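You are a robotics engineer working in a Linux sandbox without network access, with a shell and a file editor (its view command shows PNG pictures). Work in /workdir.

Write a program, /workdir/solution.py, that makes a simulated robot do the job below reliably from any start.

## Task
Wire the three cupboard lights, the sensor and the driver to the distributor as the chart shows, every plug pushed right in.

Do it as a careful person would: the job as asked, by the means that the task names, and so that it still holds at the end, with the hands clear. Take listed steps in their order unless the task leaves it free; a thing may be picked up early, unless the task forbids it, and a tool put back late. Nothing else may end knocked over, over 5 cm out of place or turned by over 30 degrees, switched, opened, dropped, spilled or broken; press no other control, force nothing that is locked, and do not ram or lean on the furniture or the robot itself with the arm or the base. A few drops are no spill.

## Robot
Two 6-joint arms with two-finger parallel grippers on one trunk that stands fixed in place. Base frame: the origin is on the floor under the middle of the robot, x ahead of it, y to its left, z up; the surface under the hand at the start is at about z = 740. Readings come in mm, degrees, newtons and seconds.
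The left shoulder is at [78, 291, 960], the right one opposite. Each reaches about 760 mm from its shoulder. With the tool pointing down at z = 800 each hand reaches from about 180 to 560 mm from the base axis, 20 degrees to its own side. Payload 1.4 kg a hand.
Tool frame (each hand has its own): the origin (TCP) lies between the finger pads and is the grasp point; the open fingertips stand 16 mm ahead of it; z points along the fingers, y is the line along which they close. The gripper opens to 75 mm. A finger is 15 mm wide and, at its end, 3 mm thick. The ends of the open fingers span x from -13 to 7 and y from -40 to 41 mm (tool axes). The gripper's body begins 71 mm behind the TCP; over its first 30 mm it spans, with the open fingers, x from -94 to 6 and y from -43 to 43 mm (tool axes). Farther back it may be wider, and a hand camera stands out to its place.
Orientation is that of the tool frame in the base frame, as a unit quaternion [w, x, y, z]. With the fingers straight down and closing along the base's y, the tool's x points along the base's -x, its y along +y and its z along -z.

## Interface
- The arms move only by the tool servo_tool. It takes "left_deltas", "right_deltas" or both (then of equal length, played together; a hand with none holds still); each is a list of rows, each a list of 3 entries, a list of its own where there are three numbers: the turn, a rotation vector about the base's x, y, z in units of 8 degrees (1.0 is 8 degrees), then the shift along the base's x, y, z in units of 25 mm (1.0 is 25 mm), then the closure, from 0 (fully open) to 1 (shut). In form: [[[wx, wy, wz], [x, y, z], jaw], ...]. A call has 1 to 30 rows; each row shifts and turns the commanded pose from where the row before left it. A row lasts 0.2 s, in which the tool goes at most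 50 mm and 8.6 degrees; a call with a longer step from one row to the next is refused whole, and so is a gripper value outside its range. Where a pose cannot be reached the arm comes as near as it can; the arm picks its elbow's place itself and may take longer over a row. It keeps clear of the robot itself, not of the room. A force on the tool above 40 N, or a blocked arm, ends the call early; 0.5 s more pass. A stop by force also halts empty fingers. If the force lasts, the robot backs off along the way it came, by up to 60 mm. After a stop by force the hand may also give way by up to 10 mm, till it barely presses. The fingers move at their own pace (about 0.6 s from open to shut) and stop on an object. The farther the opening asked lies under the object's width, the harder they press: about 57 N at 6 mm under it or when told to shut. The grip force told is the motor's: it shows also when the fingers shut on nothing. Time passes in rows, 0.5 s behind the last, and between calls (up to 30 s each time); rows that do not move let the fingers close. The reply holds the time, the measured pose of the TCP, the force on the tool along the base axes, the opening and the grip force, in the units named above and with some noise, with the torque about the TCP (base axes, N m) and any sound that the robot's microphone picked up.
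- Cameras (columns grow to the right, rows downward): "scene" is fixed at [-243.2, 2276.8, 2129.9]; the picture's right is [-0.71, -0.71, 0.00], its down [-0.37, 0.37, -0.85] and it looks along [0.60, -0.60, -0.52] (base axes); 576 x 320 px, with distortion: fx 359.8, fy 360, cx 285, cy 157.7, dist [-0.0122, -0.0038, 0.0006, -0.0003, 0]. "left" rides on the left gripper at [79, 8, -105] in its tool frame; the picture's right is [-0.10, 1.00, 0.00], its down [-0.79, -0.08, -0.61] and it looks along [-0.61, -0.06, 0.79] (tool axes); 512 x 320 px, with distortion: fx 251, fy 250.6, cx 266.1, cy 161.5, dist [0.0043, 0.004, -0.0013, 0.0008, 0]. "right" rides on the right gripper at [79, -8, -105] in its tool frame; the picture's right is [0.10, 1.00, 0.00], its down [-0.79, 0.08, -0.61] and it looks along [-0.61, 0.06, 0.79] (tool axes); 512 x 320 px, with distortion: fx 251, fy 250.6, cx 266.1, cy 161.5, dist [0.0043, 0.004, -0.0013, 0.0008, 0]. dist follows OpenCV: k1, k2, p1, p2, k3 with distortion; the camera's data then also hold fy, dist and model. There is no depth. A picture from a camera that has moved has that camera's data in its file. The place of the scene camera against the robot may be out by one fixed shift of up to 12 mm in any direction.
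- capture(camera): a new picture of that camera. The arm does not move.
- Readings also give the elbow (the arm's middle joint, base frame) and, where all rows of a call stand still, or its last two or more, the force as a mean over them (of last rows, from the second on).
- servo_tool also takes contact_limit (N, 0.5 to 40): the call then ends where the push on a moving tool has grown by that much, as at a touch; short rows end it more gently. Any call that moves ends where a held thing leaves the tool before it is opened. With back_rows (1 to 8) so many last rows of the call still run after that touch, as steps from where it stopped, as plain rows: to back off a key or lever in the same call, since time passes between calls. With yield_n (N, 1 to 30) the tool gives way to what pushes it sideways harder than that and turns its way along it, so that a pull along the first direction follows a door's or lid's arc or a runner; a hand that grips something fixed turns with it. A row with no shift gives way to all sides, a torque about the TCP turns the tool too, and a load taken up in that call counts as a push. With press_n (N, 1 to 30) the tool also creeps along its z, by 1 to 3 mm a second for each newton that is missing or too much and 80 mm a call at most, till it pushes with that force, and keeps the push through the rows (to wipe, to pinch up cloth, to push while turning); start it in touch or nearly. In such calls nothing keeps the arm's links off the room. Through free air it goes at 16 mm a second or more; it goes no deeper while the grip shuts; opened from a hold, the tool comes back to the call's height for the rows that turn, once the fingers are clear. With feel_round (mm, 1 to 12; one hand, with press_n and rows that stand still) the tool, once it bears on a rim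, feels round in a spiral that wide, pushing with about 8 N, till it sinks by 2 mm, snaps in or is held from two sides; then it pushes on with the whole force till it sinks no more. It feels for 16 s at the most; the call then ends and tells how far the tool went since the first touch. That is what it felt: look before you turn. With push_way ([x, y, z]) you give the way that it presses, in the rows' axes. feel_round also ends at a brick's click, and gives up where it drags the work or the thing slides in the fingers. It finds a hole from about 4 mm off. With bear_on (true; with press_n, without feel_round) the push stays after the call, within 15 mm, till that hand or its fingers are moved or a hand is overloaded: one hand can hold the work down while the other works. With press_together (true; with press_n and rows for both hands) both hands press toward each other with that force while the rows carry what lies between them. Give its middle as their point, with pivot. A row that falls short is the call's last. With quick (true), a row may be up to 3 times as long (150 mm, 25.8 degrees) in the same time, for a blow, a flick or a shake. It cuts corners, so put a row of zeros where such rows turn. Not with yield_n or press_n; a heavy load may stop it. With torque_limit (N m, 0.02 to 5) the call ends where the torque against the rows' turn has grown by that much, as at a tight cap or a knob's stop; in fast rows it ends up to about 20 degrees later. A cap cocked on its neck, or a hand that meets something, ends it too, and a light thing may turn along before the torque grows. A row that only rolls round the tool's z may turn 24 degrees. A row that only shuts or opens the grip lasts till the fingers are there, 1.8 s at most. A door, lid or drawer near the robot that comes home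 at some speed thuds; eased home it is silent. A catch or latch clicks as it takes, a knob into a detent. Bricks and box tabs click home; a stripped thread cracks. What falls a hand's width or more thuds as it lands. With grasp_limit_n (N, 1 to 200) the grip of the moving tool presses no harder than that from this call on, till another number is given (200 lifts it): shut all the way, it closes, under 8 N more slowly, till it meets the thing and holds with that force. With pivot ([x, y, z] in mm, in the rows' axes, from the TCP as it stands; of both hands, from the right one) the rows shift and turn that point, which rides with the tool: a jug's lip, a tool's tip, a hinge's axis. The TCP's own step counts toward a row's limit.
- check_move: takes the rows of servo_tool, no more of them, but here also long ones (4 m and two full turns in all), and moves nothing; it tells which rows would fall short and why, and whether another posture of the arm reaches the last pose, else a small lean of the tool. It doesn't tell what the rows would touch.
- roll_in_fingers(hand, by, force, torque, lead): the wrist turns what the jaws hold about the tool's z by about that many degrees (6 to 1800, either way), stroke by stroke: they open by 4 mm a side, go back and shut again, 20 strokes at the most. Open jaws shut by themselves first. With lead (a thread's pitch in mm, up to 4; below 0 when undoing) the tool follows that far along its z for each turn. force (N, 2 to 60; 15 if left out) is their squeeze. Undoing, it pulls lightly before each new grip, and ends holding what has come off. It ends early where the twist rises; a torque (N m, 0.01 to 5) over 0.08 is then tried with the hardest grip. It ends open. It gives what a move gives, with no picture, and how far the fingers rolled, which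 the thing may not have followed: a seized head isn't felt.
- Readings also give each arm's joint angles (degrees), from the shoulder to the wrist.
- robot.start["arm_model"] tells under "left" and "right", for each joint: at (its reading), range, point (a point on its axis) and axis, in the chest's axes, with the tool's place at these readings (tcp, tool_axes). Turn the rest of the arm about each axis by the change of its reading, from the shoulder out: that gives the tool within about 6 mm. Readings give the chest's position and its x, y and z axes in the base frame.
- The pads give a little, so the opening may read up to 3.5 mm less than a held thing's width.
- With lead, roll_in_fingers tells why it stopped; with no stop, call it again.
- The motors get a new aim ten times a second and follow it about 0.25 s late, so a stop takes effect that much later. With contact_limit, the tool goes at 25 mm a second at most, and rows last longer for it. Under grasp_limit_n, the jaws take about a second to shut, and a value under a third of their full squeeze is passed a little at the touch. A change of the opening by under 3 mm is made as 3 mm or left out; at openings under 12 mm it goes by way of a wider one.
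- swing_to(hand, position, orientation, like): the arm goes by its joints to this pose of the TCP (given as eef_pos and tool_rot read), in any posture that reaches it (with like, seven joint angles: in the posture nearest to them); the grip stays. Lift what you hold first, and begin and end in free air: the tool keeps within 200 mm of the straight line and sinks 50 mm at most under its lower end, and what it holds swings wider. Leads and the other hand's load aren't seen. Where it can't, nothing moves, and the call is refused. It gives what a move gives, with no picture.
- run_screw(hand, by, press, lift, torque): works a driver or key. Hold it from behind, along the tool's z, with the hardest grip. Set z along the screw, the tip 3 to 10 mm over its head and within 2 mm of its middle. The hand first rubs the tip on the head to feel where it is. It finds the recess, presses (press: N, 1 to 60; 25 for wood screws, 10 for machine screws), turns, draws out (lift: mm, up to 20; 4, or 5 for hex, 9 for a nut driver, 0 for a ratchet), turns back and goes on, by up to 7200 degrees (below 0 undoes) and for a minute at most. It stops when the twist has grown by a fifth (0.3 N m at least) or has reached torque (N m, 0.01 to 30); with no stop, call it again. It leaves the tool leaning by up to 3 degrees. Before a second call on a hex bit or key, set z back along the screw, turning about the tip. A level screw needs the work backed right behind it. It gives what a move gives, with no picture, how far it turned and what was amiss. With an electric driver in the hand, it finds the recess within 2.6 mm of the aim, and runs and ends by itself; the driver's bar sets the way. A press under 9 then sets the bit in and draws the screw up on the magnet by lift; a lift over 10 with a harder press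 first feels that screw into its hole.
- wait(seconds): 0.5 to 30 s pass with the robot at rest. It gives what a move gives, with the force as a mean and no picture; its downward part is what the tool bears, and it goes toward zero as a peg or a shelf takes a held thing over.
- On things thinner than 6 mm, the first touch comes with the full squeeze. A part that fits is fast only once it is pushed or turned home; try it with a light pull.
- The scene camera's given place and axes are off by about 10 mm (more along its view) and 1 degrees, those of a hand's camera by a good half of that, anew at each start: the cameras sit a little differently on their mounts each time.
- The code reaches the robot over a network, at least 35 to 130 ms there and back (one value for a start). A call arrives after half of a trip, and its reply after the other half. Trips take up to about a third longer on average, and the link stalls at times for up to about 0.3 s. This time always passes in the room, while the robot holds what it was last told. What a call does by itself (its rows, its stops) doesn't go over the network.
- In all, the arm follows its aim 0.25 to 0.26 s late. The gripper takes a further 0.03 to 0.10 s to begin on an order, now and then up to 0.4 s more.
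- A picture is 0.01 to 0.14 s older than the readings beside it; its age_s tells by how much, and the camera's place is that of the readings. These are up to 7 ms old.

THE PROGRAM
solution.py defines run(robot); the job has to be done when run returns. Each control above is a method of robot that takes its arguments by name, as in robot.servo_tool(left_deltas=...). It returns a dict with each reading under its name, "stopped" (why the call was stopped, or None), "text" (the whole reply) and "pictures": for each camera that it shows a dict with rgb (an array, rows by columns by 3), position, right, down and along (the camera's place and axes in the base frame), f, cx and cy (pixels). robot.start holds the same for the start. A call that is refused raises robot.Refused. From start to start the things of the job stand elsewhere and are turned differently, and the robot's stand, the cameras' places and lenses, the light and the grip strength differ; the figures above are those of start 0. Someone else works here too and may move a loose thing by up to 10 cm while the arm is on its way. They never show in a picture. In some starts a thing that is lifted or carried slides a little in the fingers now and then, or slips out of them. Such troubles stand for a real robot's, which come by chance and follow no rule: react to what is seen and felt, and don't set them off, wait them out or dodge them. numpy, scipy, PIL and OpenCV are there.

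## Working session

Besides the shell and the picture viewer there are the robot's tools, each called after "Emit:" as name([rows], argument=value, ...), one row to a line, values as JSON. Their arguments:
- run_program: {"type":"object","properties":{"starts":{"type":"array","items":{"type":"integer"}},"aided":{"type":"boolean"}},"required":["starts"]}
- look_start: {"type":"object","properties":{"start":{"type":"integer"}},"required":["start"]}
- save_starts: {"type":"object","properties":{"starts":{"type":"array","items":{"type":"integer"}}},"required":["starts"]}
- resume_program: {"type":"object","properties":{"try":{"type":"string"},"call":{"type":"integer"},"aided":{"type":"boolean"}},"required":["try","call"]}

Start 0 reads:
t: 0.0
left_eef_pos: [286.3, 173.9, 1026.3]
left_tool_rot: [0.004, 0.002, 1.0, 0.001]
left_ft_force: [0.1, 1.0, 0.1]
left_ft_torque: [0.0, 0.0, 0.0]
left_finger_gap: 75.2
left_grasp_force: 0.0
left_joint angles: [25.2, 6.1, 0.0, 87.4, 86.0, 90.3, 25.0]
left_elbow: [103.9, 279.0, 1222.0]
right_eef_pos: [267.5, -58.4, 1004.3]
right_tool_rot: [0.004, -0.001, 1.0, 0.002]
right_ft_force: [-0.4, -0.5, -0.1]
right_ft_torque: [-0.01, 0.03, 0.0]
right_finger_gap: 75.2
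right_grasp_force: 0.0
right_joint angles: [43.9, 16.8, 0.0, 79.6, 83.1, 90.2, 43.8]
right_elbow: [129.1, -233.1, 1212.9]
chest position: [-0.0, 0.1, 960.1]
chest axes: [[1.0, -0.0004, 0.0], [0.0004, 1.0, 0.0], [0.0, 0.0, 1.0]]
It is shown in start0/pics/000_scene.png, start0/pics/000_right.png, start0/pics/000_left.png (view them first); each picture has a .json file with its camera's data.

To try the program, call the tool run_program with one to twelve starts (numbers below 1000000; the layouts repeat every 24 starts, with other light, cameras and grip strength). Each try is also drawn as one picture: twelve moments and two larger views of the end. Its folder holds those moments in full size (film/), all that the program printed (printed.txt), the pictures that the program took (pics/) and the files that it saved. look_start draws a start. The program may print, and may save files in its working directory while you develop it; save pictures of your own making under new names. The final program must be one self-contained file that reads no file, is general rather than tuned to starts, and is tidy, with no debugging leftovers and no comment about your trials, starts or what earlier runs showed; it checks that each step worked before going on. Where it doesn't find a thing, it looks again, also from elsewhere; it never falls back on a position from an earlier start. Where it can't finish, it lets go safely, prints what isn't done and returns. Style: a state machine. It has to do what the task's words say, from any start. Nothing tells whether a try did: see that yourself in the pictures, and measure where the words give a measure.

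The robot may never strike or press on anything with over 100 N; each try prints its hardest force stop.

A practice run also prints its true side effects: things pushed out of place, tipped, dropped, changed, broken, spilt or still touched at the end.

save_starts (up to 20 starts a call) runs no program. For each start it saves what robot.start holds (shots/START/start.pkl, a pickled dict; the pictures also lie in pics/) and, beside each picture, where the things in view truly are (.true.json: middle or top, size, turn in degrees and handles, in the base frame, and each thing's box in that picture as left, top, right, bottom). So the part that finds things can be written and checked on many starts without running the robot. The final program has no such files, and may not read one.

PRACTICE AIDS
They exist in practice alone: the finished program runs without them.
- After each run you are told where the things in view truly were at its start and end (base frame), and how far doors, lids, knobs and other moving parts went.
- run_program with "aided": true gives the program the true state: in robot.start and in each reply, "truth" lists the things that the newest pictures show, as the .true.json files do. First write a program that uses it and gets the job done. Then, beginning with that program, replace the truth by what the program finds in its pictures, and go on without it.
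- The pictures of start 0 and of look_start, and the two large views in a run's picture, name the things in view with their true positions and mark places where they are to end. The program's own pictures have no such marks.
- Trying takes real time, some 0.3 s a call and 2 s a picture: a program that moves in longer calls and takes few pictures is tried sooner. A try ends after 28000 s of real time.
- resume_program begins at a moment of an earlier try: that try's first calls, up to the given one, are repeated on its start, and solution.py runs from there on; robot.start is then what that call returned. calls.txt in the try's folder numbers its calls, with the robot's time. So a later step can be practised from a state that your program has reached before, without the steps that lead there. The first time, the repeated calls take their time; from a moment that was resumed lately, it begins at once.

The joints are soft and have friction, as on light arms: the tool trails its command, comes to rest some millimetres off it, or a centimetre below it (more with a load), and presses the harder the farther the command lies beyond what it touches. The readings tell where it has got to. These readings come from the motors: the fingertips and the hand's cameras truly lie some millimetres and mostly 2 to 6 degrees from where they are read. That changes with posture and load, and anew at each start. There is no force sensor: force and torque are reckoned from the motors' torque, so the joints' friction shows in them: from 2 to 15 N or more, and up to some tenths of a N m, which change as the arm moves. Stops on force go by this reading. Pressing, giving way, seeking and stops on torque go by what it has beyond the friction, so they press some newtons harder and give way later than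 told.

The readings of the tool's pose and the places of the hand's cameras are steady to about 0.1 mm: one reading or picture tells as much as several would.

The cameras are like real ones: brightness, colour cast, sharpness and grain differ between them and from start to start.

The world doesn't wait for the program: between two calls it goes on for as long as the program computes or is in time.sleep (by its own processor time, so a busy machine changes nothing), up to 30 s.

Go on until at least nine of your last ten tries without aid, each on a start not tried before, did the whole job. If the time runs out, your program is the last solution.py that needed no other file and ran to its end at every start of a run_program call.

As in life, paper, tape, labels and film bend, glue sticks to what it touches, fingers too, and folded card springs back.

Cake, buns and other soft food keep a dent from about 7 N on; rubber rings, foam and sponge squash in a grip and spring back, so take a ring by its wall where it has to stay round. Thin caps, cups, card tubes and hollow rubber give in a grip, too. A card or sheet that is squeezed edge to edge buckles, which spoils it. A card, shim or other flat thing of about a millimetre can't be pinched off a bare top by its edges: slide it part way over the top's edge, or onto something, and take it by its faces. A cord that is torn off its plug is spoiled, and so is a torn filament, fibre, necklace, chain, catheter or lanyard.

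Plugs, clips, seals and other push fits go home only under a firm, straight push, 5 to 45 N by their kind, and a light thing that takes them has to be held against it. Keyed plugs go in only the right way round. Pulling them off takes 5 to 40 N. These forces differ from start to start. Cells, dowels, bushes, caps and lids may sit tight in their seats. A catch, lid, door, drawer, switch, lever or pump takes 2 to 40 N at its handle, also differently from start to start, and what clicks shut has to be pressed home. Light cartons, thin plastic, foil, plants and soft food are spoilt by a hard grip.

```bash
cd /workdir; ls -laR . | head -50; for f in start0/pics/*.json; do echo $f; cat $f; echo; done; nproc; free -g; python3 -c "import sys, numpy, scipy, cv2, PIL; print(sys.version, numpy.__version__, scipy.__version__, cv2.__version__, PIL.__version__)"
```

```text
.:
total 16
drwxr-xr-x  4 agent agent 4096 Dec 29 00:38 .
drwxr-xr-x 22 root  root  4096 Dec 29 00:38 ..
drwxr-xr-x  2 agent agent 4096 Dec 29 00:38 pics
drwxr-xr-x  3 agent agent 4096 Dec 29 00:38 start0

./pics:
total 8
drwxr-xr-x 2 agent agent 4096 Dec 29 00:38 .
drwxr-xr-x 4 agent agent 4096 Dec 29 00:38 ..

./start0:
total 12
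drwxr-xr-x 3 agent agent 4096 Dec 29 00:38 .
drwxr-xr-x 4 agent agent 4096 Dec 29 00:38 ..
drwxr-xr-x 2 agent agent 4096 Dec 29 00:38 pics

./start0/pics:
total 772
drwxr-xr-x 2 agent agent   4096 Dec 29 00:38 .
drwxr-xr-x 3 agent agent   4096 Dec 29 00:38 ..
-rw-r--r-- 1 agent agent    272 Jan  1  1970 000_left.json
-rw-r--r-- 1 agent agent 238936 Jan  1  1970 000_left.png
-rw-r--r-- 1 agent agent    273 Jan  1  1970 000_right.json
-rw-r--r-- 1 agent agent 223541 Jan  1  1970 000_right.png
-rw-r--r-- 1 agent agent    279 Jan  1  1970 000_scene.json
-rw-r--r-- 1 agent agent 301533 Jan  1  1970 000_scene.png
start0/pics/000_left.json
{"position": [206.4, 180.9, 1130.2], "right": [0.1008, 0.9949, 0.0014], "down": [0.7815, -0.08, 0.6188], "along": [0.6158, -0.0614, -0.7855], "f": 251.0, "cx": 266.1, "cy": 161.5, "fy": 250.6, "dist": [0.0043, 0.004, -0.0013, 0.0008, 0], "model": "radial", "age_s": 0.018}
start0/pics/000_right.json
{"position": [186.9, -67.4, 1108.8], "right": [-0.1006, 0.9949, 0.0011], "down": [0.7812, 0.0783, 0.6193], "along": [0.6161, 0.0631, -0.7852], "f": 251.0, "cx": 266.1, "cy": 161.5, "fy": 250.6, "dist": [0.0043, 0.004, -0.0013, 0.0008, 0], "model": "radial", "age_s": 0.045}
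start0/pics/000_scene.json
{"position": [-243.2, 2276.8, 2129.9], "right": [-0.7058, -0.7084, 0.0], "down": [-0.3711, 0.3697, -0.8518], "along": [0.6034, -0.6012, -0.5239], "f": 359.8, "cx": 285.0, "cy": 157.7, "fy": 360.0, "dist": [-0.0122, -0.0038, 0.0006, -0.0003, 0], "model": "radial", "age_s": 0.043}
2
               total        used        free      shared  buff/cache   available
Mem:               3           0           3           0           0           3
Swap:              0           0           0
3.13.15 (main, Aug  5 2026, 12:25:43) [GCC 15.3.0] 2.3.5 1.16.1 4.12.0 12.3.0
```

View /workdir/start0/pics/000_scene.png

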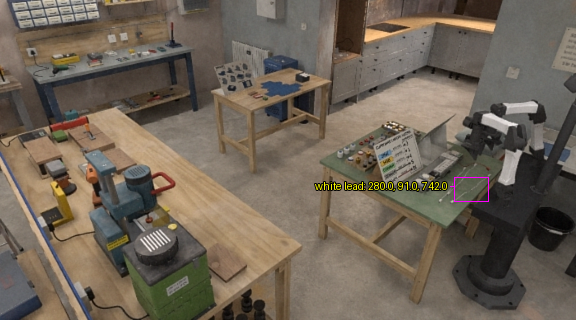

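View /workdir/start0/pics/000_right.png

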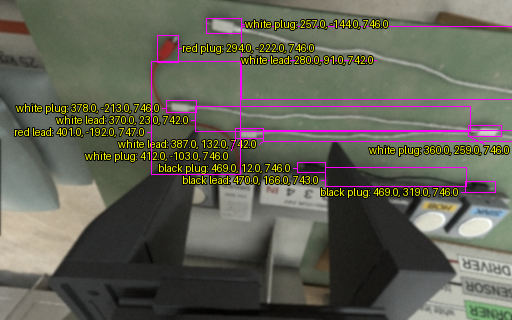

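View /workdir/start0/pics/000_left.png

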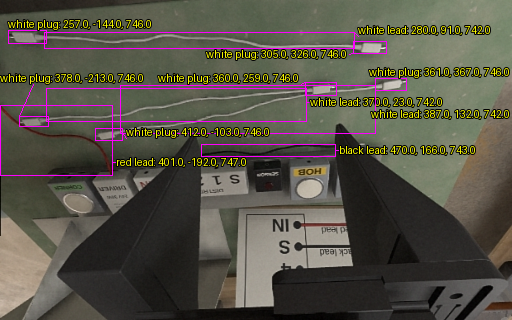

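Emit:
save_starts(starts=[0,1,2,3,4,5,6,7,8,9,10,11,12,13,14,15,16,17,18,19])

```text
shots/0: start.pkl, pics/000_scene.true.json, pics/000_right.true.json, pics/000_left.true.json
shots/1: start.pkl, pics/000_scene.true.json, pics/000_right.true.json, pics/000_left.true.json
shots/2: start.pkl, pics/000_scene.true.json, pics/000_right.true.json, pics/000_left.true.json
shots/3: start.pkl, pics/000_scene.true.json, pics/000_right.true.json, pics/000_left.true.json
shots/4: start.pkl, pics/000_scene.true.json, pics/000_right.true.json, pics/000_left.true.json
shots/5: start.pkl, pics/000_scene.true.json, pics/000_right.true.json, pics/000_left.true.json
shots/6: start.pkl, pics/000_scene.true.json, pics/000_right.true.json, pics/000_left.true.json
shots/7: start.pkl, pics/000_scene.true.json, pics/000_right.true.json, pics/000_left.true.json
shots/8: start.pkl, pics/000_scene.true.json, pics/000_right.true.json, pics/000_left.true.json
shots/9: start.pkl, pics/000_scene.true.json, pics/000_right.true.json, pics/000_left.true.json
shots/10: start.pkl, pics/000_scene.true.json, pics/000_right.true.json, pics/000_left.true.json
shots/11: start.pkl, pics/000_scene.true.json, pics/000_right.true.json, pics/000_left.true.json
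shots/12: start.pkl, pics/000_scene.true.json, pics/000_right.true.json, pics/000_left.true.json
shots/13: start.pkl, pics/000_scene.true.json, pics/000_right.true.json, pics/000_left.true.json
shots/14: start.pkl, pics/000_scene.true.json, pics/000_right.true.json, pics/000_left.true.json
shots/15: start.pkl, pics/000_scene.true.json, pics/000_right.true.json, pics/000_left.true.json
shots/16: start.pkl, pics/000_scene.true.json, pics/000_right.true.json, pics/000_left.true.json
shots/17: start.pkl, pics/000_scene.true.json, pics/000_right.true.json, pics/000_left.true.json
shots/18: start.pkl, pics/000_scene.true.json, pics/000_right.true.json, pics/000_left.true.json
shots/19: start.pkl, pics/000_scene.true.json, pics/000_right.true.json, pics/000_left.true.json
```

Emit:
look_start(start=1)

```text
t: 0.0
left_eef_pos: [334.3, 211.5, 982.4]
left_tool_rot: [0.004, 0.001, 1.0, 0.002]
left_ft_force: [-0.1, 0.4, 0.2]
left_ft_torque: [-0.01, -0.01, 0.02]
left_finger_gap: 75.0
left_grasp_force: 0.1
left_joint angles: [15.7, 12.4, 0.0, 90.1, 77.1, 90.3, 15.6]
left_elbow: [133.8, 279.0, 1218.0]
right_eef_pos: [309.6, -127.0, 982.6]
right_tool_rot: [0.005, -0.002, 1.0, 0.0]
right_ft_force: [1.1, 0.8, 0.0]
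right_ft_torque: [0.01, 0.02, -0.02]
right_finger_gap: 75.0
right_grasp_force: 0.0
right_joint angles: [30.7, 14.7, 0.0, 87.3, 77.5, 90.3, 30.5]
right_elbow: [135.2, -256.2, 1214.9]
chest position: [0.1, 0.0, 959.9]
chest axes: [[1.0, -0.0004, 0.0], [0.0004, 1.0, 0.0], [0.0, 0.0, 1.0]]
head pan, tilt: [6.1, 62.1]
pictures: runs/002_start1/pics/000_scene.png, runs/002_start1/pics/000_right.png, runs/002_start1/pics/000_left.png
```

```bash
cd /workdir; ls -R shots/0 runs; for f in shots/0/pics/*.true.json; do echo $f; cat $f; echo; done; python3 -c "
import pickle
d=pickle.load(open('shots/0/start.pkl','rb'))
for k,v in d.items():
    if k=='pictures':
        for c,p in v.items():
            print(c,{kk:(vv.shape if hasattr(vv,'shape') and kk=='rgb' else vv) for kk,vv in p.items()})
    else: print(k,repr(v))
"
```

```text
runs:
002_start1

runs/002_start1:
pics

runs/002_start1/pics:
000_left.json
000_left.png
000_right.json
000_right.png
000_scene.json
000_scene.png

shots/0:
pics
start.pkl

shots/0/pics:
000_left.json
000_left.png
000_left.true.json
000_right.json
000_right.png
000_right.true.json
000_scene.json
000_scene.png
000_scene.true.json
shots/0/pics/000_left.true.json
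{"time_s": 0.0, "things": [{"name": "white lead", "centre": [280.0, 91.0, 742.0], "corners": [[259.0, -123.0, 746.0], [303.0, 305.0, 746.0], [303.0, 305.0, 746.0], [259.0, -123.0, 746.0]], "top_z": 746.0, "box": [44, 32, 354, 48]}, {"name": "white plug", "centre": [305.0, 326.0, 746.0], "size": [13.0, 13.0, 46.0], "yaw": -90.0, "tilt": 90, "foot_top_z": [740.0, 753.0], "box": [353, 41, 386, 53]}, {"name": "white plug", "centre": [257.0, -144.0, 746.0], "size": [13.0, 13.0, 46.0], "yaw": 74.0, "tilt": 90, "foot_top_z": [740.0, 753.0], "box": [8, 30, 46, 43]}, {"name": "white lead", "centre": [370.0, 23.0, 742.0], "corners": [[378.0, -192.0, 746.0], [378.0, -192.0, 746.0], [361.0, 238.0, 746.0], [361.0, 238.0, 746.0]], "top_z": 746.0, "box": [46, 88, 306, 121]}, {"name": "white plug", "centre": [360.0, 259.0, 746.0], "size": [13.0, 13.0, 46.0], "yaw": -43.0, "tilt": 90, "foot_top_z": [740.0, 753.0], "box": [305, 82, 336, 95]}, {"name": "white plug", "centre": [378.0, -213.0, 746.0], "size": [13.0, 13.0, 46.0], "yaw": 49.0, "tilt": 90, "foot_top_z": [740.0, 753.0], "box": [19, 116, 48, 126]}, {"name": "white lead", "centre": [387.0, 132.0, 742.0], "corners": [[409.0, -82.0, 746.0], [409.0, -82.0, 746.0], [364.0, 345.0, 746.0], [364.0, 345.0, 746.0]], "top_z": 746.0, "box": [120, 85, 375, 133]}, {"name": "white plug", "centre": [361.0, 367.0, 746.0], "size": [13.0, 13.0, 46.0], "yaw": -106.0, "tilt": 90, "foot_top_z": [740.0, 753.0], "box": [375, 78, 406, 90]}, {"name": "white plug", "centre": [412.0, -103.0, 746.0], "size": [13.0, 13.0, 46.0], "yaw": 77.0, "tilt": 90, "foot_top_z": [740.0, 753.0], "box": [95, 128, 122, 140]}, {"name": "black lead", "centre": [470.0, 166.0, 743.0], "corners": [[469.0, 36.0, 746.0], [469.0, 36.0, 746.0], [469.0, 296.0, 746.0], [469.0, 296.0,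 746.0]], "top_z": 746.0, "box": [201, 144, 335, 156]}, {"name": "black plug", "centre": [469.0, 319.0, 746.0], "size": [13.0, 13.0, 51.0], "yaw": -112.0, "tilt": 90, "foot_top_z": [740.0, 753.0]}, {"name": "black plug", "centre": [469.0, 12.0, 746.0], "size": [13.0, 13.0, 51.0], "yaw": 101.0, "tilt": 90, "foot_top_z": [740.0, 753.0]}, {"name": "red lead", "centre": [401.0, -192.0, 747.0], "corners": [[348.0, -254.0, 742.0], [482.0, -116.0, 771.0], [473.0, -115.0, 771.0], [310.0, -236.0, 746.0]], "top_z": 771.0, "box": [0, 105, 112, 175]}, {"name": "red plug", "centre": [294.0, -222.0, 746.0], "size": [13.0, 13.0, 46.0], "yaw": -170.0, "tilt": 90, "foot_top_z": [740.0, 753.0]}]}
shots/0/pics/000_right.true.json
{"time_s": 0.0, "things": [{"name": "white lead", "centre": [280.0, 91.0, 742.0], "corners": [[259.0, -123.0, 746.0], [303.0, 305.0, 746.0], [303.0, 305.0, 746.0], [259.0, -123.0, 746.0]], "top_z": 746.0, "box": [241, 26, 535, 99]}, {"name": "white plug", "centre": [305.0, 326.0, 746.0], "size": [13.0, 13.0, 46.0], "yaw": -90.0, "tilt": 90, "foot_top_z": [740.0, 753.0]}, {"name": "white plug", "centre": [257.0, -144.0, 746.0], "size": [13.0, 13.0, 46.0], "yaw": 74.0, "tilt": 90, "foot_top_z": [740.0, 753.0], "box": [206, 18, 241, 33]}, {"name": "white lead", "centre": [370.0, 23.0, 742.0], "corners": [[378.0, -192.0, 746.0], [378.0, -192.0, 746.0], [361.0, 238.0, 746.0], [361.0, 238.0, 746.0]], "top_z": 746.0, "box": [195, 106, 470, 131]}, {"name": "white plug", "centre": [360.0, 259.0, 746.0], "size": [13.0, 13.0, 46.0], "yaw": -43.0, "tilt": 90, "foot_top_z": [740.0, 753.0], "box": [468, 125, 501, 136]}, {"name": "white plug", "centre": [378.0, -213.0, 746.0], "size": [13.0, 13.0, 46.0], "yaw": 49.0, "tilt": 90, "foot_top_z": [740.0, 753.0], "box": [166, 100, 196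, 112]}, {"name": "white lead", "centre": [387.0, 132.0, 742.0], "corners": [[409.0, -82.0, 746.0], [409.0, -82.0, 746.0], [364.0, 345.0, 746.0], [364.0, 345.0, 746.0]], "top_z": 746.0, "box": [263, 130, 534, 141]}, {"name": "white plug", "centre": [361.0, 367.0, 746.0], "size": [13.0, 13.0, 46.0], "yaw": -106.0, "tilt": 90, "foot_top_z": [740.0, 753.0]}, {"name": "white plug", "centre": [412.0, -103.0, 746.0], "size": [13.0, 13.0, 46.0], "yaw": 77.0, "tilt": 90, "foot_top_z": [740.0, 753.0], "box": [235, 128, 263, 138]}, {"name": "black lead", "centre": [470.0, 166.0, 743.0], "corners": [[469.0, 36.0, 746.0], [469.0, 36.0, 746.0], [469.0, 296.0, 746.0], [469.0, 296.0, 746.0]], "top_z": 746.0, "box": [325, 167, 466, 186]}, {"name": "black plug", "centre": [469.0, 319.0, 746.0], "size": [13.0, 13.0, 51.0], "yaw": -112.0, "tilt": 90, "foot_top_z": [740.0, 753.0], "box": [465, 181, 495, 192]}, {"name": "black plug", "centre": [469.0, 12.0, 746.0], "size": [13.0, 13.0, 51.0], "yaw": 101.0, "tilt": 90, "foot_top_z": [740.0, 753.0], "box": [297, 162, 325, 172]}, {"name": "red lead", "centre": [401.0, -192.0, 747.0], "corners": [[348.0, -254.0, 742.0], [482.0, -116.0, 771.0], [473.0, -115.0, 771.0], [310.0, -236.0, 746.0]], "top_z": 771.0, "box": [151, 61, 240, 174]}, {"name": "red plug", "centre": [294.0, -222.0, 746.0], "size": [13.0, 13.0, 46.0], "yaw": -170.0, "tilt": 90, "foot_top_z": [740.0, 753.0], "box": [157, 35, 178, 62]}]}
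shots/0/pics/000_scene.true.json
{"time_s": 0.0, "things": [{"name": "white lead", "centre": [280.0, 91.0, 742.0], "corners": [[259.0, -123.0, 746.0], [303.0, 305.0, 746.0], [303.0, 305.0, 746.0], [259.0, -123.0, 746.0]], "top_z": 746.0, "box": [454, 177, 488, 201]}, {"name": "white plug", "centre": [305.0, 326.0, 746.0], "size": [13.0, 13.0, 46.0], "yaw": -90.0, "tilt": 90, "foot_top_z": [740.0, 753.0]}, {"name": "white plug", "centre": [257.0, -144.0, 746.0], "size": [13.0, 13.0, 46.0], "yaw": 74.0, "tilt": 90, "foot_top_z": [740.0, 753.0]}, {"name": "white lead", "centre": [370.0, 23.0, 742.0], "corners": [[378.0, -192.0, 746.0], [378.0, -192.0, 746.0], [361.0, 238.0, 746.0], [361.0, 238.0, 746.0]], "top_z": 746.0}, {"name": "white plug", "centre": [360.0, 259.0, 746.0], "size": [13.0, 13.0, 46.0], "yaw": -43.0, "tilt": 90, "foot_top_z": [740.0, 753.0]}, {"name": "white plug", "centre": [378.0, -213.0, 746.0], "size": [13.0, 13.0, 46.0], "yaw": 49.0, "tilt": 90, "foot_top_z": [740.0, 753.0]}, {"name": "white lead", "centre": [387.0, 132.0, 742.0], "corners": [[409.0, -82.0, 746.0], [409.0, -82.0, 746.0], [364.0, 345.0, 746.0], [364.0, 345.0, 746.0]], "top_z": 746.0}, {"name": "white plug", "centre": [361.0, 367.0, 746.0], "size": [13.0, 13.0, 46.0], "yaw": -106.0, "tilt": 90, "foot_top_z": [740.0, 753.0]}, {"name": "white plug", "centre": [412.0, -103.0, 746.0], "size": [13.0, 13.0, 46.0], "yaw": 77.0, "tilt": 90, "foot_top_z": [740.0, 753.0]}, {"name": "black lead", "centre": [470.0, 166.0, 743.0], "corners": [[469.0, 36.0, 746.0], [469.0, 36.0, 746.0], [469.0, 296.0, 746.0], [469.0, 296.0, 746.0]], "top_z": 746.0}, {"name": "black plug", "centre": [469.0, 319.0, 746.0], "size": [13.0, 13.0, 51.0], "yaw": -112.0, "tilt": 90, "foot_top_z": [740.0, 753.0]}, {"name": "black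 plug", "centre": [469.0, 12.0, 746.0], "size": [13.0, 13.0, 51.0], "yaw": 101.0, "tilt": 90, "foot_top_z": [740.0, 753.0]}, {"name": "red lead", "centre": [401.0, -192.0, 747.0], "corners": [[348.0, -254.0, 742.0], [482.0, -116.0, 771.0], [473.0, -115.0, 771.0], [310.0, -236.0, 746.0]], "top_z": 771.0}, {"name": "red plug", "centre": [294.0, -222.0, 746.0], "size": [13.0, 13.0, 46.0], "yaw": -170.0, "tilt": 90, "foot_top_z": [740.0, 753.0]}]}
stopped None
text 't: 0.0\nleft_eef_pos: [286.3, 173.9, 1026.3]\nleft_tool_rot: [0.004, 0.002, 1.0, 0.001]\nleft_ft_force: [0.1, 1.0, 0.1]\nleft_ft_torque: [0.0, 0.0, 0.0]\nleft_finger_gap: 75.2\nleft_grasp_force: 0.0\nleft_joint angles: [25.2, 6.1, 0.0, 87.4, 86.0, 90.3, 25.0]\nleft_elbow: [103.9, 279.0, 1222.0]\nright_eef_pos: [267.5, -58.4, 1004.3]\nright_tool_rot: [0.004, -0.001, 1.0, 0.002]\nright_ft_force: [-0.4, -0.5, -0.1]\nright_ft_torque: [-0.01, 0.03, 0.0]\nright_finger_gap: 75.2\nright_grasp_force: 0.0\nright_joint angles: [43.9, 16.8, 0.0, 79.6, 83.1, 90.2, 43.8]\nright_elbow: [129.1, -233.1, 1212.9]\nchest position: [-0.0, 0.1, 960.1]\nchest axes: [[1.0, -0.0004, 0.0], [0.0004, 1.0, 0.0], [0.0, 0.0, 1.0]]'
t 0.0
left_eef_pos [286.3, 173.9, 1026.3]
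left_tool_rot [0.004, 0.002, 1.0, 0.001]
left_ft_force [0.1, 1.0, 0.1]
left_ft_torque [0.0, 0.0, 0.0]
left_finger_gap 75.2
left_grasp_force 0.0
left_joint angles [25.2, 6.1, 0.0, 87.4, 86.0, 90.3, 25.0]
left_elbow [103.9, 279.0, 1222.0]
right_eef_pos [267.5, -58.4, 1004.3]
right_tool_rot [0.004, -0.001, 1.0, 0.002]
right_ft_force [-0.4, -0.5, -0.1]
right_ft_torque [-0.01, 0.03, 0.0]
right_finger_gap 75.2
right_grasp_force 0.0
right_joint angles [43.9, 16.8, 0.0, 79.6, 83.1, 90.2, 43.8]
right_elbow [129.1, -233.1, 1212.9]
chest position [-0.0, 0.1, 960.1]
chest axes [[1.0, -0.0004, 0.0], [0.0004, 1.0, 0.0], [0.0, 0.0, 1.0]]
scene {'position': array([-243.2, 2276.8, 2129.9]), 'right': array([-0.7058, -0.7084,  0.    ]), 'down': array([-0.3711,  0.3697, -0.8518]), 'along': array([ 0.6034, -0.6012, -0.5239]), 'f': 359.8, 'cx': 285.0, 'cy': 157.7, 'fy': 360.0, 'dist': array([-0.0122, -0.0038,  0.0006, -0.0003,  0.    ]), 'model': 'radial', 'age_s': 0.043, 'rgb': (320, 576, 3)}
right {'position': array([ 186.9,  -67.4, 1108.8]), 'right': array([-0.1006,  0.9949,  0.0011]), 'down': array([0.7812, 0.0783, 0.6193]), 'along': array([ 0.6161,  0.0631, -0.7852]), 'f': 251.0, 'cx': 266.1, 'cy': 161.5, 'fy': 250.6, 'dist': array([ 0.0043,  0.004 , -0.0013,  0.0008,  0.    ]), 'model': 'radial', 'age_s': 0.045, 'rgb': (320, 512, 3)}
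left {'position': array([ 206.4,  180.9, 1130.2]), 'right': array([0.1008, 0.9949, 0.0014]), 'down': array([ 0.7815, -0.08  ,  0.6188]), 'along': array([ 0.6158, -0.0614, -0.7855]), 'f': 251.0, 'cx': 266.1, 'cy': 161.5, 'fy': 250.6, 'dist': array([ 0.0043,  0.004 , -0.0013,  0.0008,  0.    ]), 'model': 'radial', 'age_s': 0.018, 'rgb': (320, 512, 3)}
arm_model {'left': {'at': [25.24, 6.14, 0.0, 87.43, 86.0, 90.32, 25.01], 'range': [[-148.0, 173.0], [-88.0, 118.0], [0.0, 0.0], [2.0, 175.0], [-88.0, 88.0], [2.0, 178.0], [-118.0, 118.0]], 'point': [[60.0, 300.0, -40.9], [78.1, 291.4, 0.0], [78.1, 291.4, 0.0], [103.6, 279.4, 262.5], [328.2, 173.5, 307.1], [364.4, 156.5, 233.4], [329.0, 173.4, 197.8]], 'axis': [[0.0, 0.0, -1.0], [0.4265, 0.9045, 0.0], [0.0, 0.0, 0.0], [0.4265, 0.9045, 0.0], [0.4265, 0.9045, 0.0], [0.9045, -0.4265, 0.0076], [-0.0093, -0.0018, 1.0]], 'slides': [False, False, False, False, False, False, False], 'tcp': [286.2, 173.8, 66.4], 'tool_axes': [[-1.0, 0.0041, -0.0093], [0.0041, 1.0, 0.0019], [0.0093, 0.0018, -1.0]]}, 'right': {'at': [43.95, 16.82, 0.0, 79.58, 83.06, 90.22, 43.79], 'range': [[-148.0, 173.0], [-88.0, 118.0], [0.0, 0.0], [2.0, 175.0], [-88.0, 88.0], [2.0, 178.0], [-118.0, 118.0]], 'point': [[60.0, -300.0, -40.9], [74.4, -286.1, 0.0], [74.4, -286.1, 0.0], [129.4, -233.1, 252.7], [309.5, -59.5, 285.0], [338.4, -31.6, 211.4], [310.3, -58.9, 175.7]], 'axis': [[0.0, 0.0, 1.0], [-0.694, 0.72, 0.0], [0.0, 0.0, 0.0], [-0.694, 0.72, 0.0], [-0.694, 0.72, 0.0], [-0.7199, -0.694, -0.0094], [0.0094, 0.0037, -0.9999]], 'slides': [False, False, False, False, False, False, False], 'tcp': [267.6, -58.5, 44.3], 'tool_axes': [[-1.0, -0.0027, -0.0094], [-0.0027, 1.0, 0.0037], [0.0094, 0.0037, -0.9999]]}}
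```

View /workdir/runs/002_start1/pics/000_left.png

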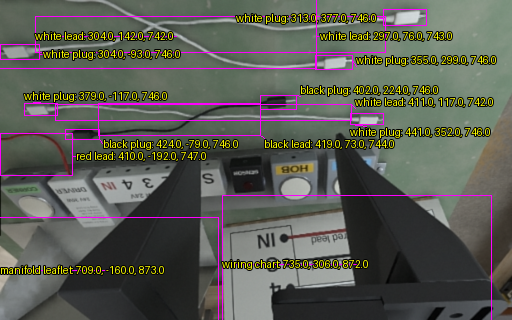

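```bash
cd /workdir; mkdir -p dev view; cat > dev/up.py <<'E'
import sys,cv2,numpy as np
# up.py out scale in1 [in2...]  (optional crop x0,y0,x1,y1 with @)
out=sys.argv[1]; s=float(sys.argv[2]); cols=int(sys.argv[3]); ims=[]
for a in sys.argv[4:]:
    p,*c=a.split('@'); im=cv2.imread(p)
    if c:
        x0,y0,x1,y1=map(int,c[0].split(',')); im=im[y0:y1,x0:x1]
    ims.append(cv2.resize(im,None,fx=s,fy=s,interpolation=cv2.INTER_CUBIC))
h=max(i.shape[0] for i in ims); w=max(i.shape[1] for i in ims)
rows=(len(ims)+cols-1)//cols
M=np.zeros((h*rows,w*cols,3),np.uint8)
for k,i in enumerate(ims): M[k//cols*h:k//cols*h+i.shape[0],k%cols*w:k%cols*w+i.shape[1]]=i
cv2.imwrite(out,M)
E
python3 dev/up.py view/a.png 2.5 1 shots/0/pics/000_left.png shots/0/pics/000_right.png
python3 dev/up.py view/b.png 6 1 shots/0/pics/000_scene.png@320,90,540,240
python3 dev/up.py view/c.png 1 3 shots/{1,2,3,4,5,6,7,8,9,10,11,12}/pics/000_left.png
python3 - <<'E'
import json,glob
names={}
for f in sorted(glob.glob('shots/*/pics/*.true.json')):
    for t in json.load(open(f))['things']:
        names.setdefault(t['name'],[]).append((f,t))
for n,l in names.items():
    print(n,len(l)); print('   ',l[0])
E
```

```text
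white lead 180
    ('shots/0/pics/000_left.true.json', {'name': 'white lead', 'centre': [280.0, 91.0, 742.0], 'corners': [[259.0, -123.0, 746.0], [303.0, 305.0, 746.0], [303.0, 305.0, 746.0], [259.0, -123.0, 746.0]], 'top_z': 746.0, 'box': [44, 32, 354, 48]})
white plug 348
    ('shots/0/pics/000_left.true.json', {'name': 'white plug', 'centre': [305.0, 326.0, 746.0], 'size': [13.0, 13.0, 46.0], 'yaw': -90.0, 'tilt': 90, 'foot_top_z': [740.0, 753.0], 'box': [353, 41, 386, 53]})
black lead 60
    ('shots/0/pics/000_left.true.json', {'name': 'black lead', 'centre': [470.0, 166.0, 743.0], 'corners': [[469.0, 36.0, 746.0], [469.0, 36.0, 746.0], [469.0, 296.0, 746.0], [469.0, 296.0, 746.0]], 'top_z': 746.0, 'box': [201, 144, 335, 156]})
black plug 117
    ('shots/0/pics/000_left.true.json', {'name': 'black plug', 'centre': [469.0, 319.0, 746.0], 'size': [13.0, 13.0, 51.0], 'yaw': -112.0, 'tilt': 90, 'foot_top_z': [740.0, 753.0]})
red lead 60
    ('shots/0/pics/000_left.true.json', {'name': 'red lead', 'centre': [401.0, -192.0, 747.0], 'corners': [[348.0, -254.0, 742.0], [482.0, -116.0, 771.0], [473.0, -115.0, 771.0], [310.0, -236.0, 746.0]], 'top_z': 771.0, 'box': [0, 105, 112, 175]})
red plug 60
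    ('shots/0/pics/000_left.true.json', {'name': 'red plug', 'centre': [294.0, -222.0, 746.0], 'size': [13.0, 13.0, 46.0], 'yaw': -170.0, 'tilt': 90, 'foot_top_z': [740.0, 753.0]})
wiring chart 18
    ('shots/1/pics/000_left.true.json', {'name': 'wiring chart', 'centre': [735.0, 306.0, 872.0], 'size': [420.0, 193.0, 264.0], 'yaw': -84.0, 'tilt': 0, 'foot_top_z': [740.0, 1004.0], 'box': [222, 195, 491, 328]})
manifold leaflet 21
    ('shots/1/pics/000_left.true.json', {'name': 'manifold leaflet', 'centre': [709.0, -160.0, 873.0], 'size': [420.0, 193.0, 265.0], 'yaw': 90.0, 'tilt': 0, 'foot_top_z': [740.0, 1005.0], 'box': [-1, 217, 218, 328]})
```

View /workdir/view/a.png

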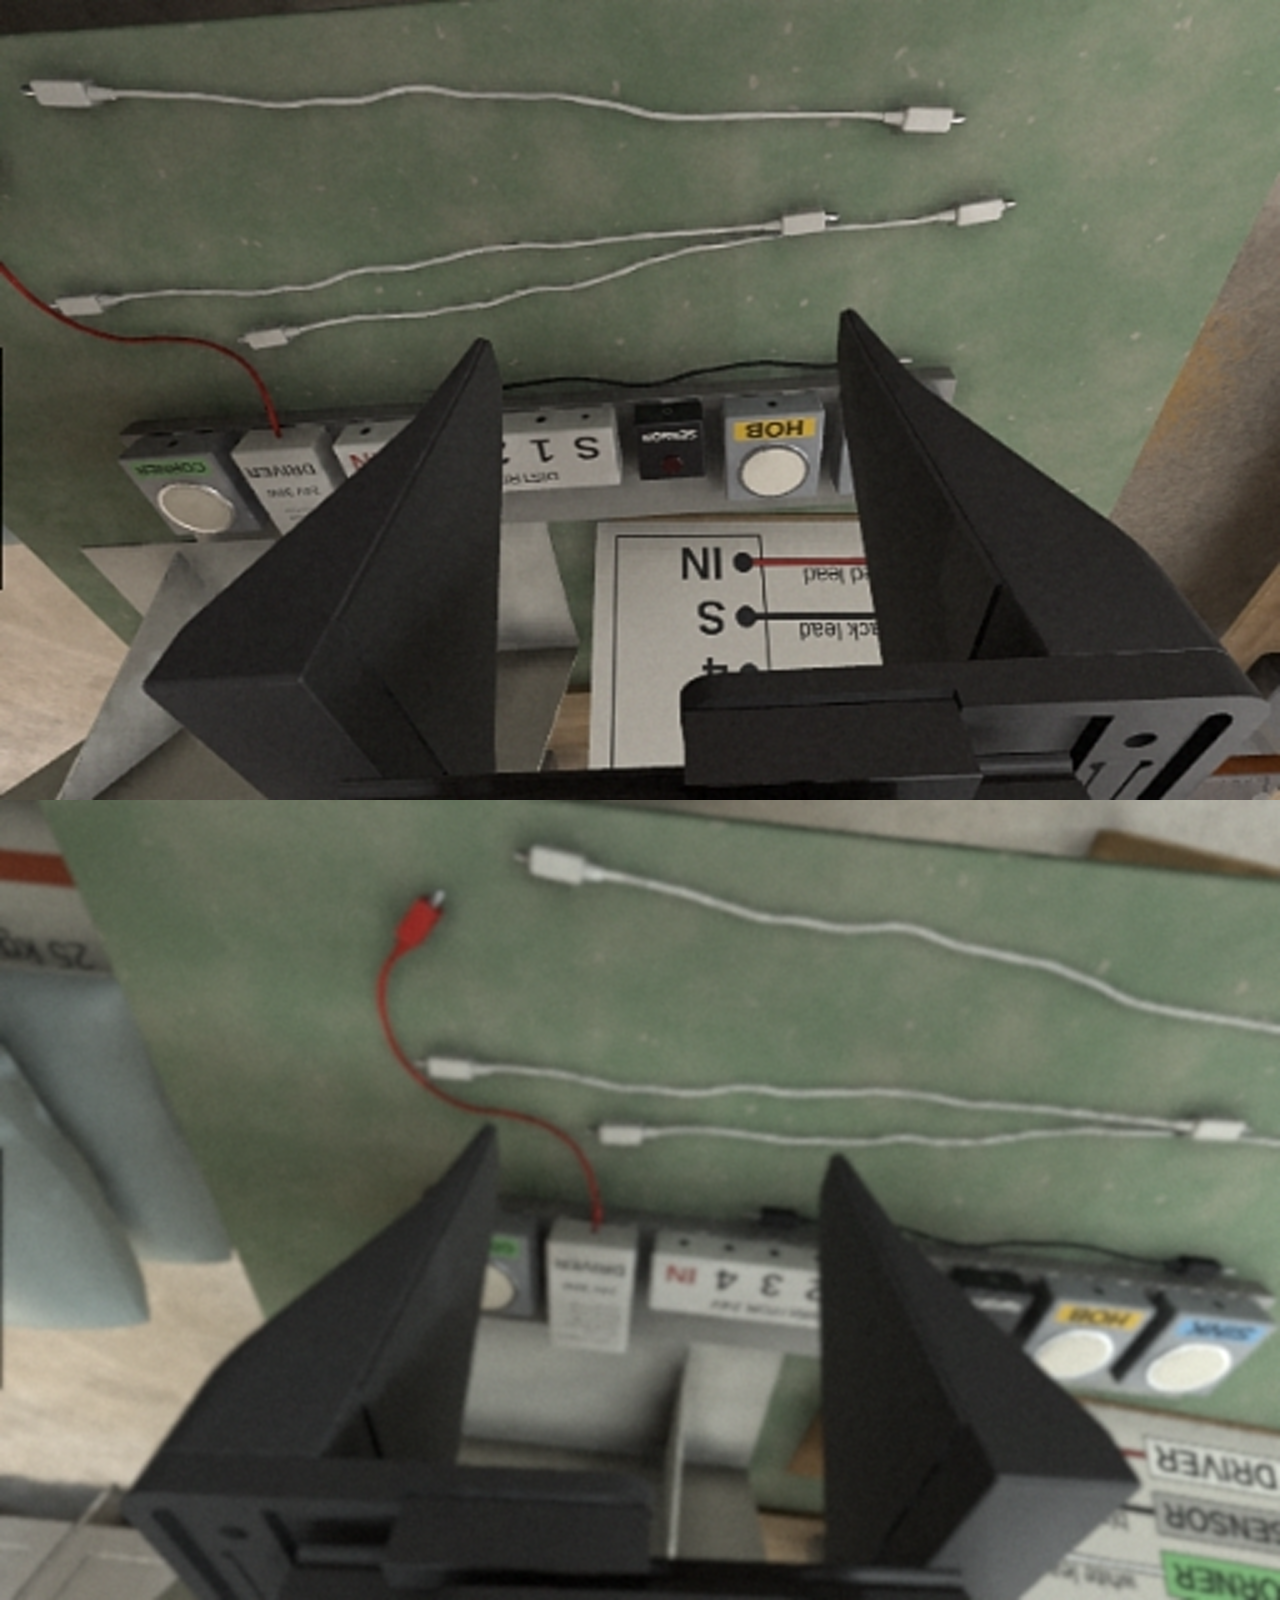

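View /workdir/view/b.png

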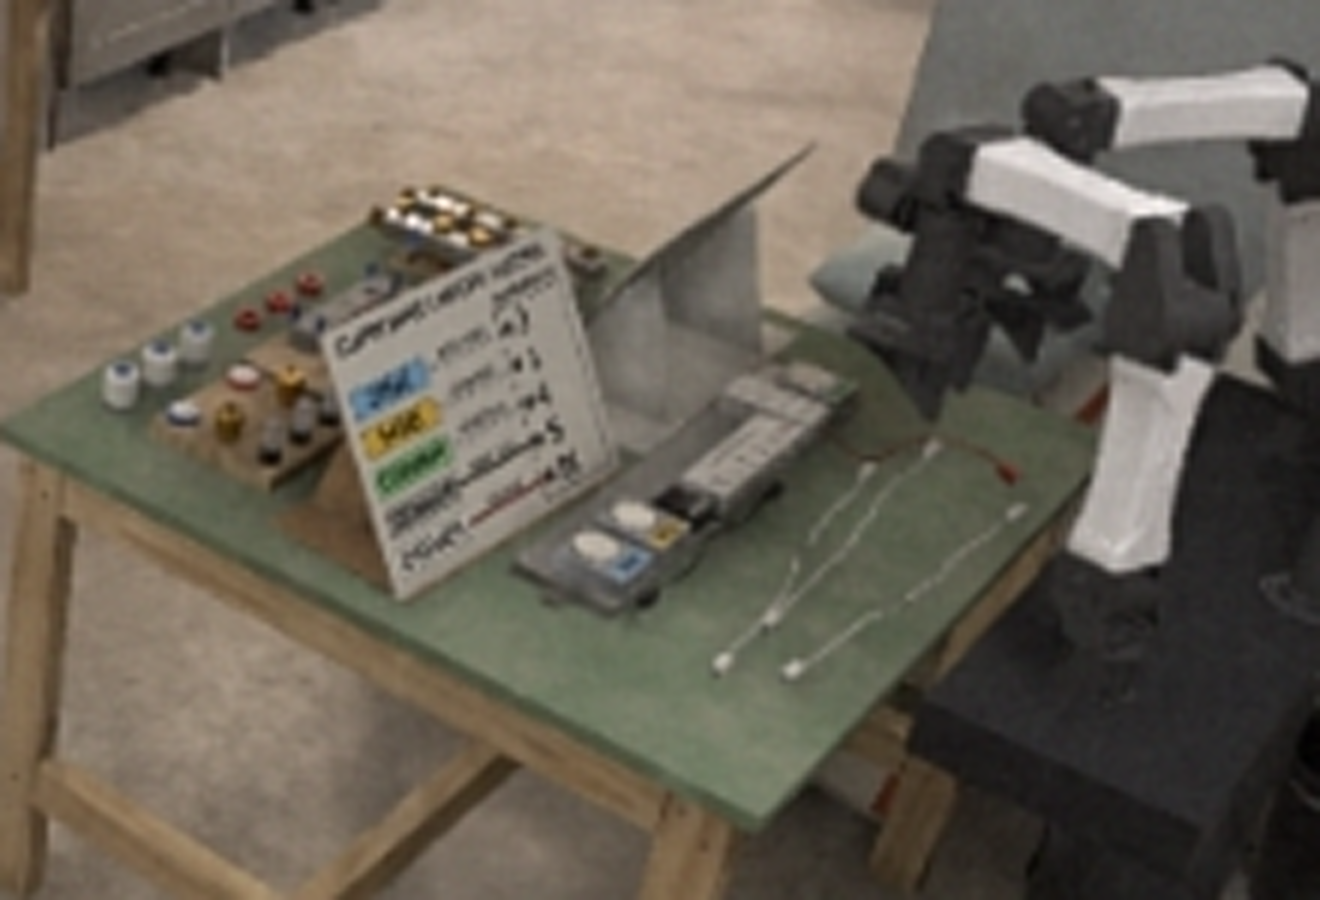

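View /workdir/view/c.png

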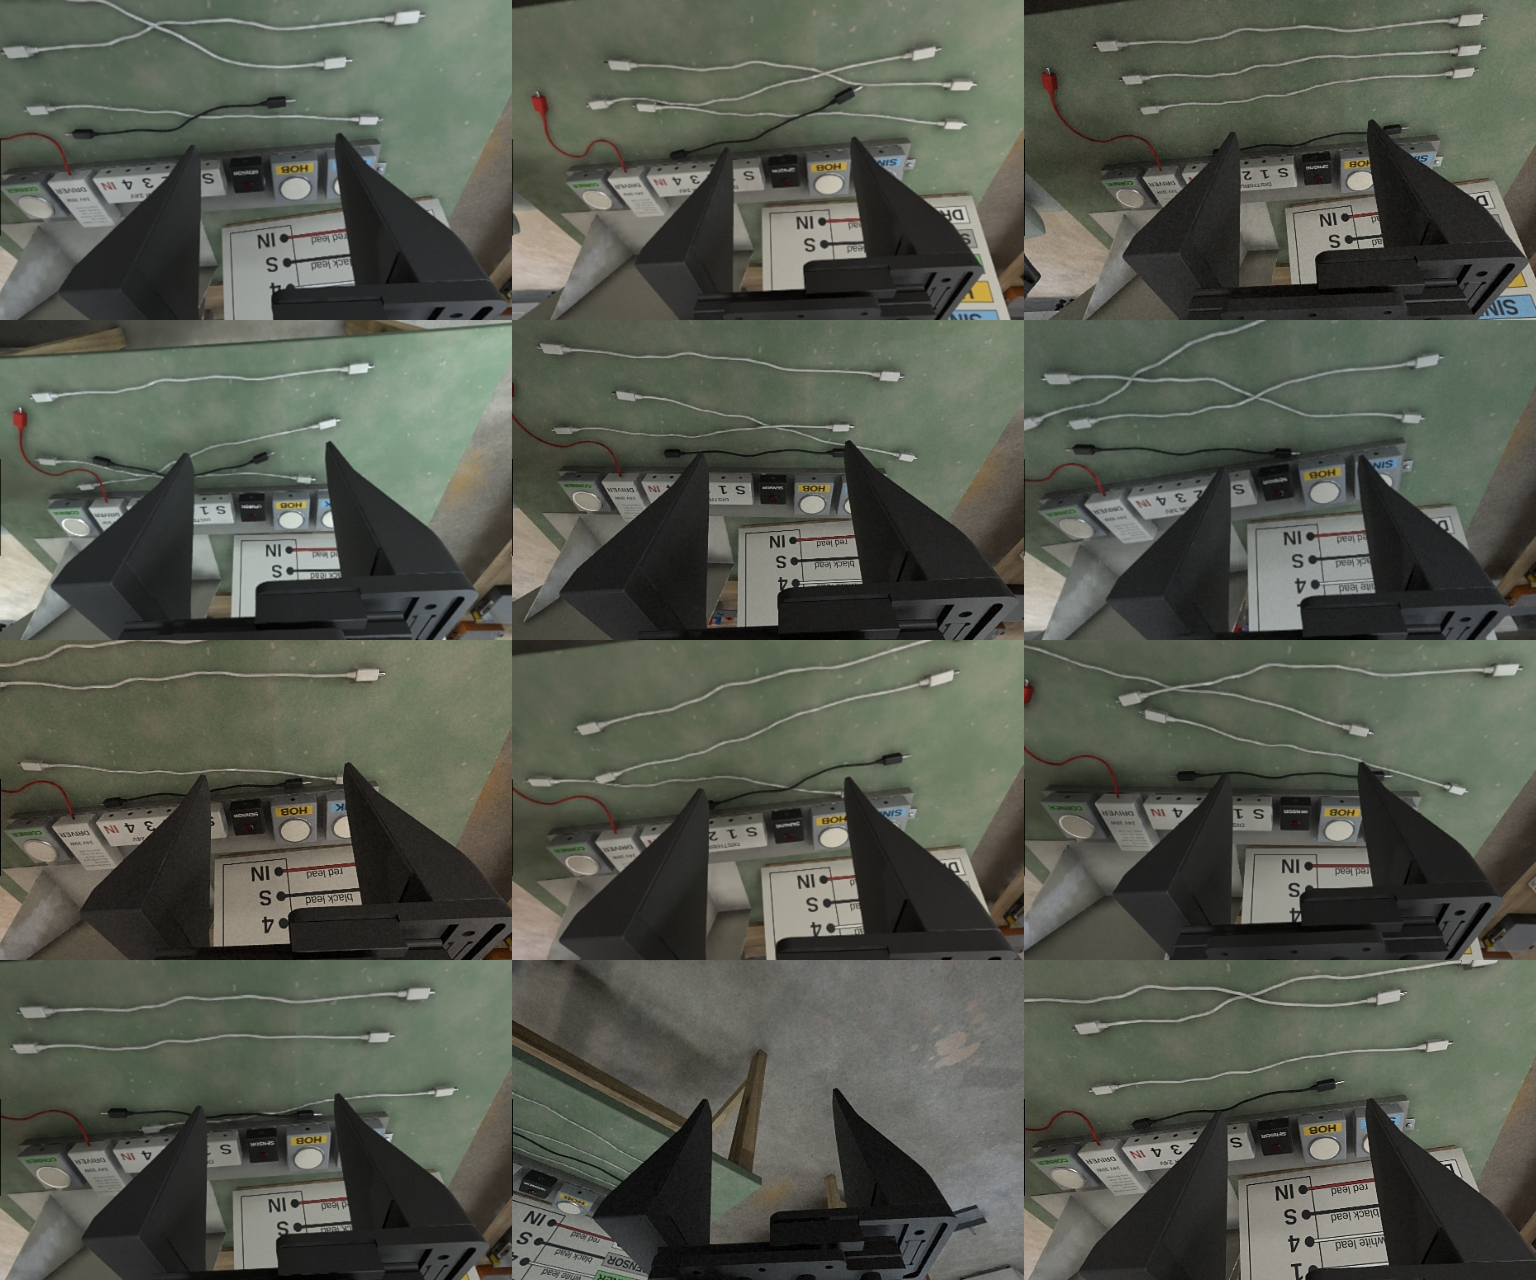

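Emit:
save_starts(starts=[20,21,22,23,24,25,26,27,28,29,30,31,32,33,34,35])

```text
shots/20: start.pkl, pics/000_scene.true.json, pics/000_right.true.json, pics/000_left.true.json
shots/21: start.pkl, pics/000_scene.true.json, pics/000_right.true.json, pics/000_left.true.json
shots/22: start.pkl, pics/000_scene.true.json, pics/000_right.true.json, pics/000_left.true.json
shots/23: start.pkl, pics/000_scene.true.json, pics/000_right.true.json, pics/000_left.true.json
shots/24: start.pkl, pics/000_scene.true.json, pics/000_right.true.json, pics/000_left.true.json
shots/25: start.pkl, pics/000_scene.true.json, pics/000_right.true.json, pics/000_left.true.json
shots/26: start.pkl, pics/000_scene.true.json, pics/000_right.true.json, pics/000_left.true.json
shots/27: start.pkl, pics/000_scene.true.json, pics/000_right.true.json, pics/000_left.true.json
shots/28: start.pkl, pics/000_scene.true.json, pics/000_right.true.json, pics/000_left.true.json
shots/29: start.pkl, pics/000_scene.true.json, pics/000_right.true.json, pics/000_left.true.json
shots/30: start.pkl, pics/000_scene.true.json, pics/000_right.true.json, pics/000_left.true.json
shots/31: start.pkl, pics/000_scene.true.json, pics/000_right.true.json, pics/000_left.true.json
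shots/32: start.pkl, pics/000_scene.true.json, pics/000_right.true.json, pics/000_left.true.json
shots/33: start.pkl, pics/000_scene.true.json, pics/000_right.true.json, pics/000_left.true.json
shots/34: start.pkl, pics/000_scene.true.json, pics/000_right.true.json, pics/000_left.true.json
shots/35: start.pkl, pics/000_scene.true.json, pics/000_right.true.json, pics/000_left.true.json
```

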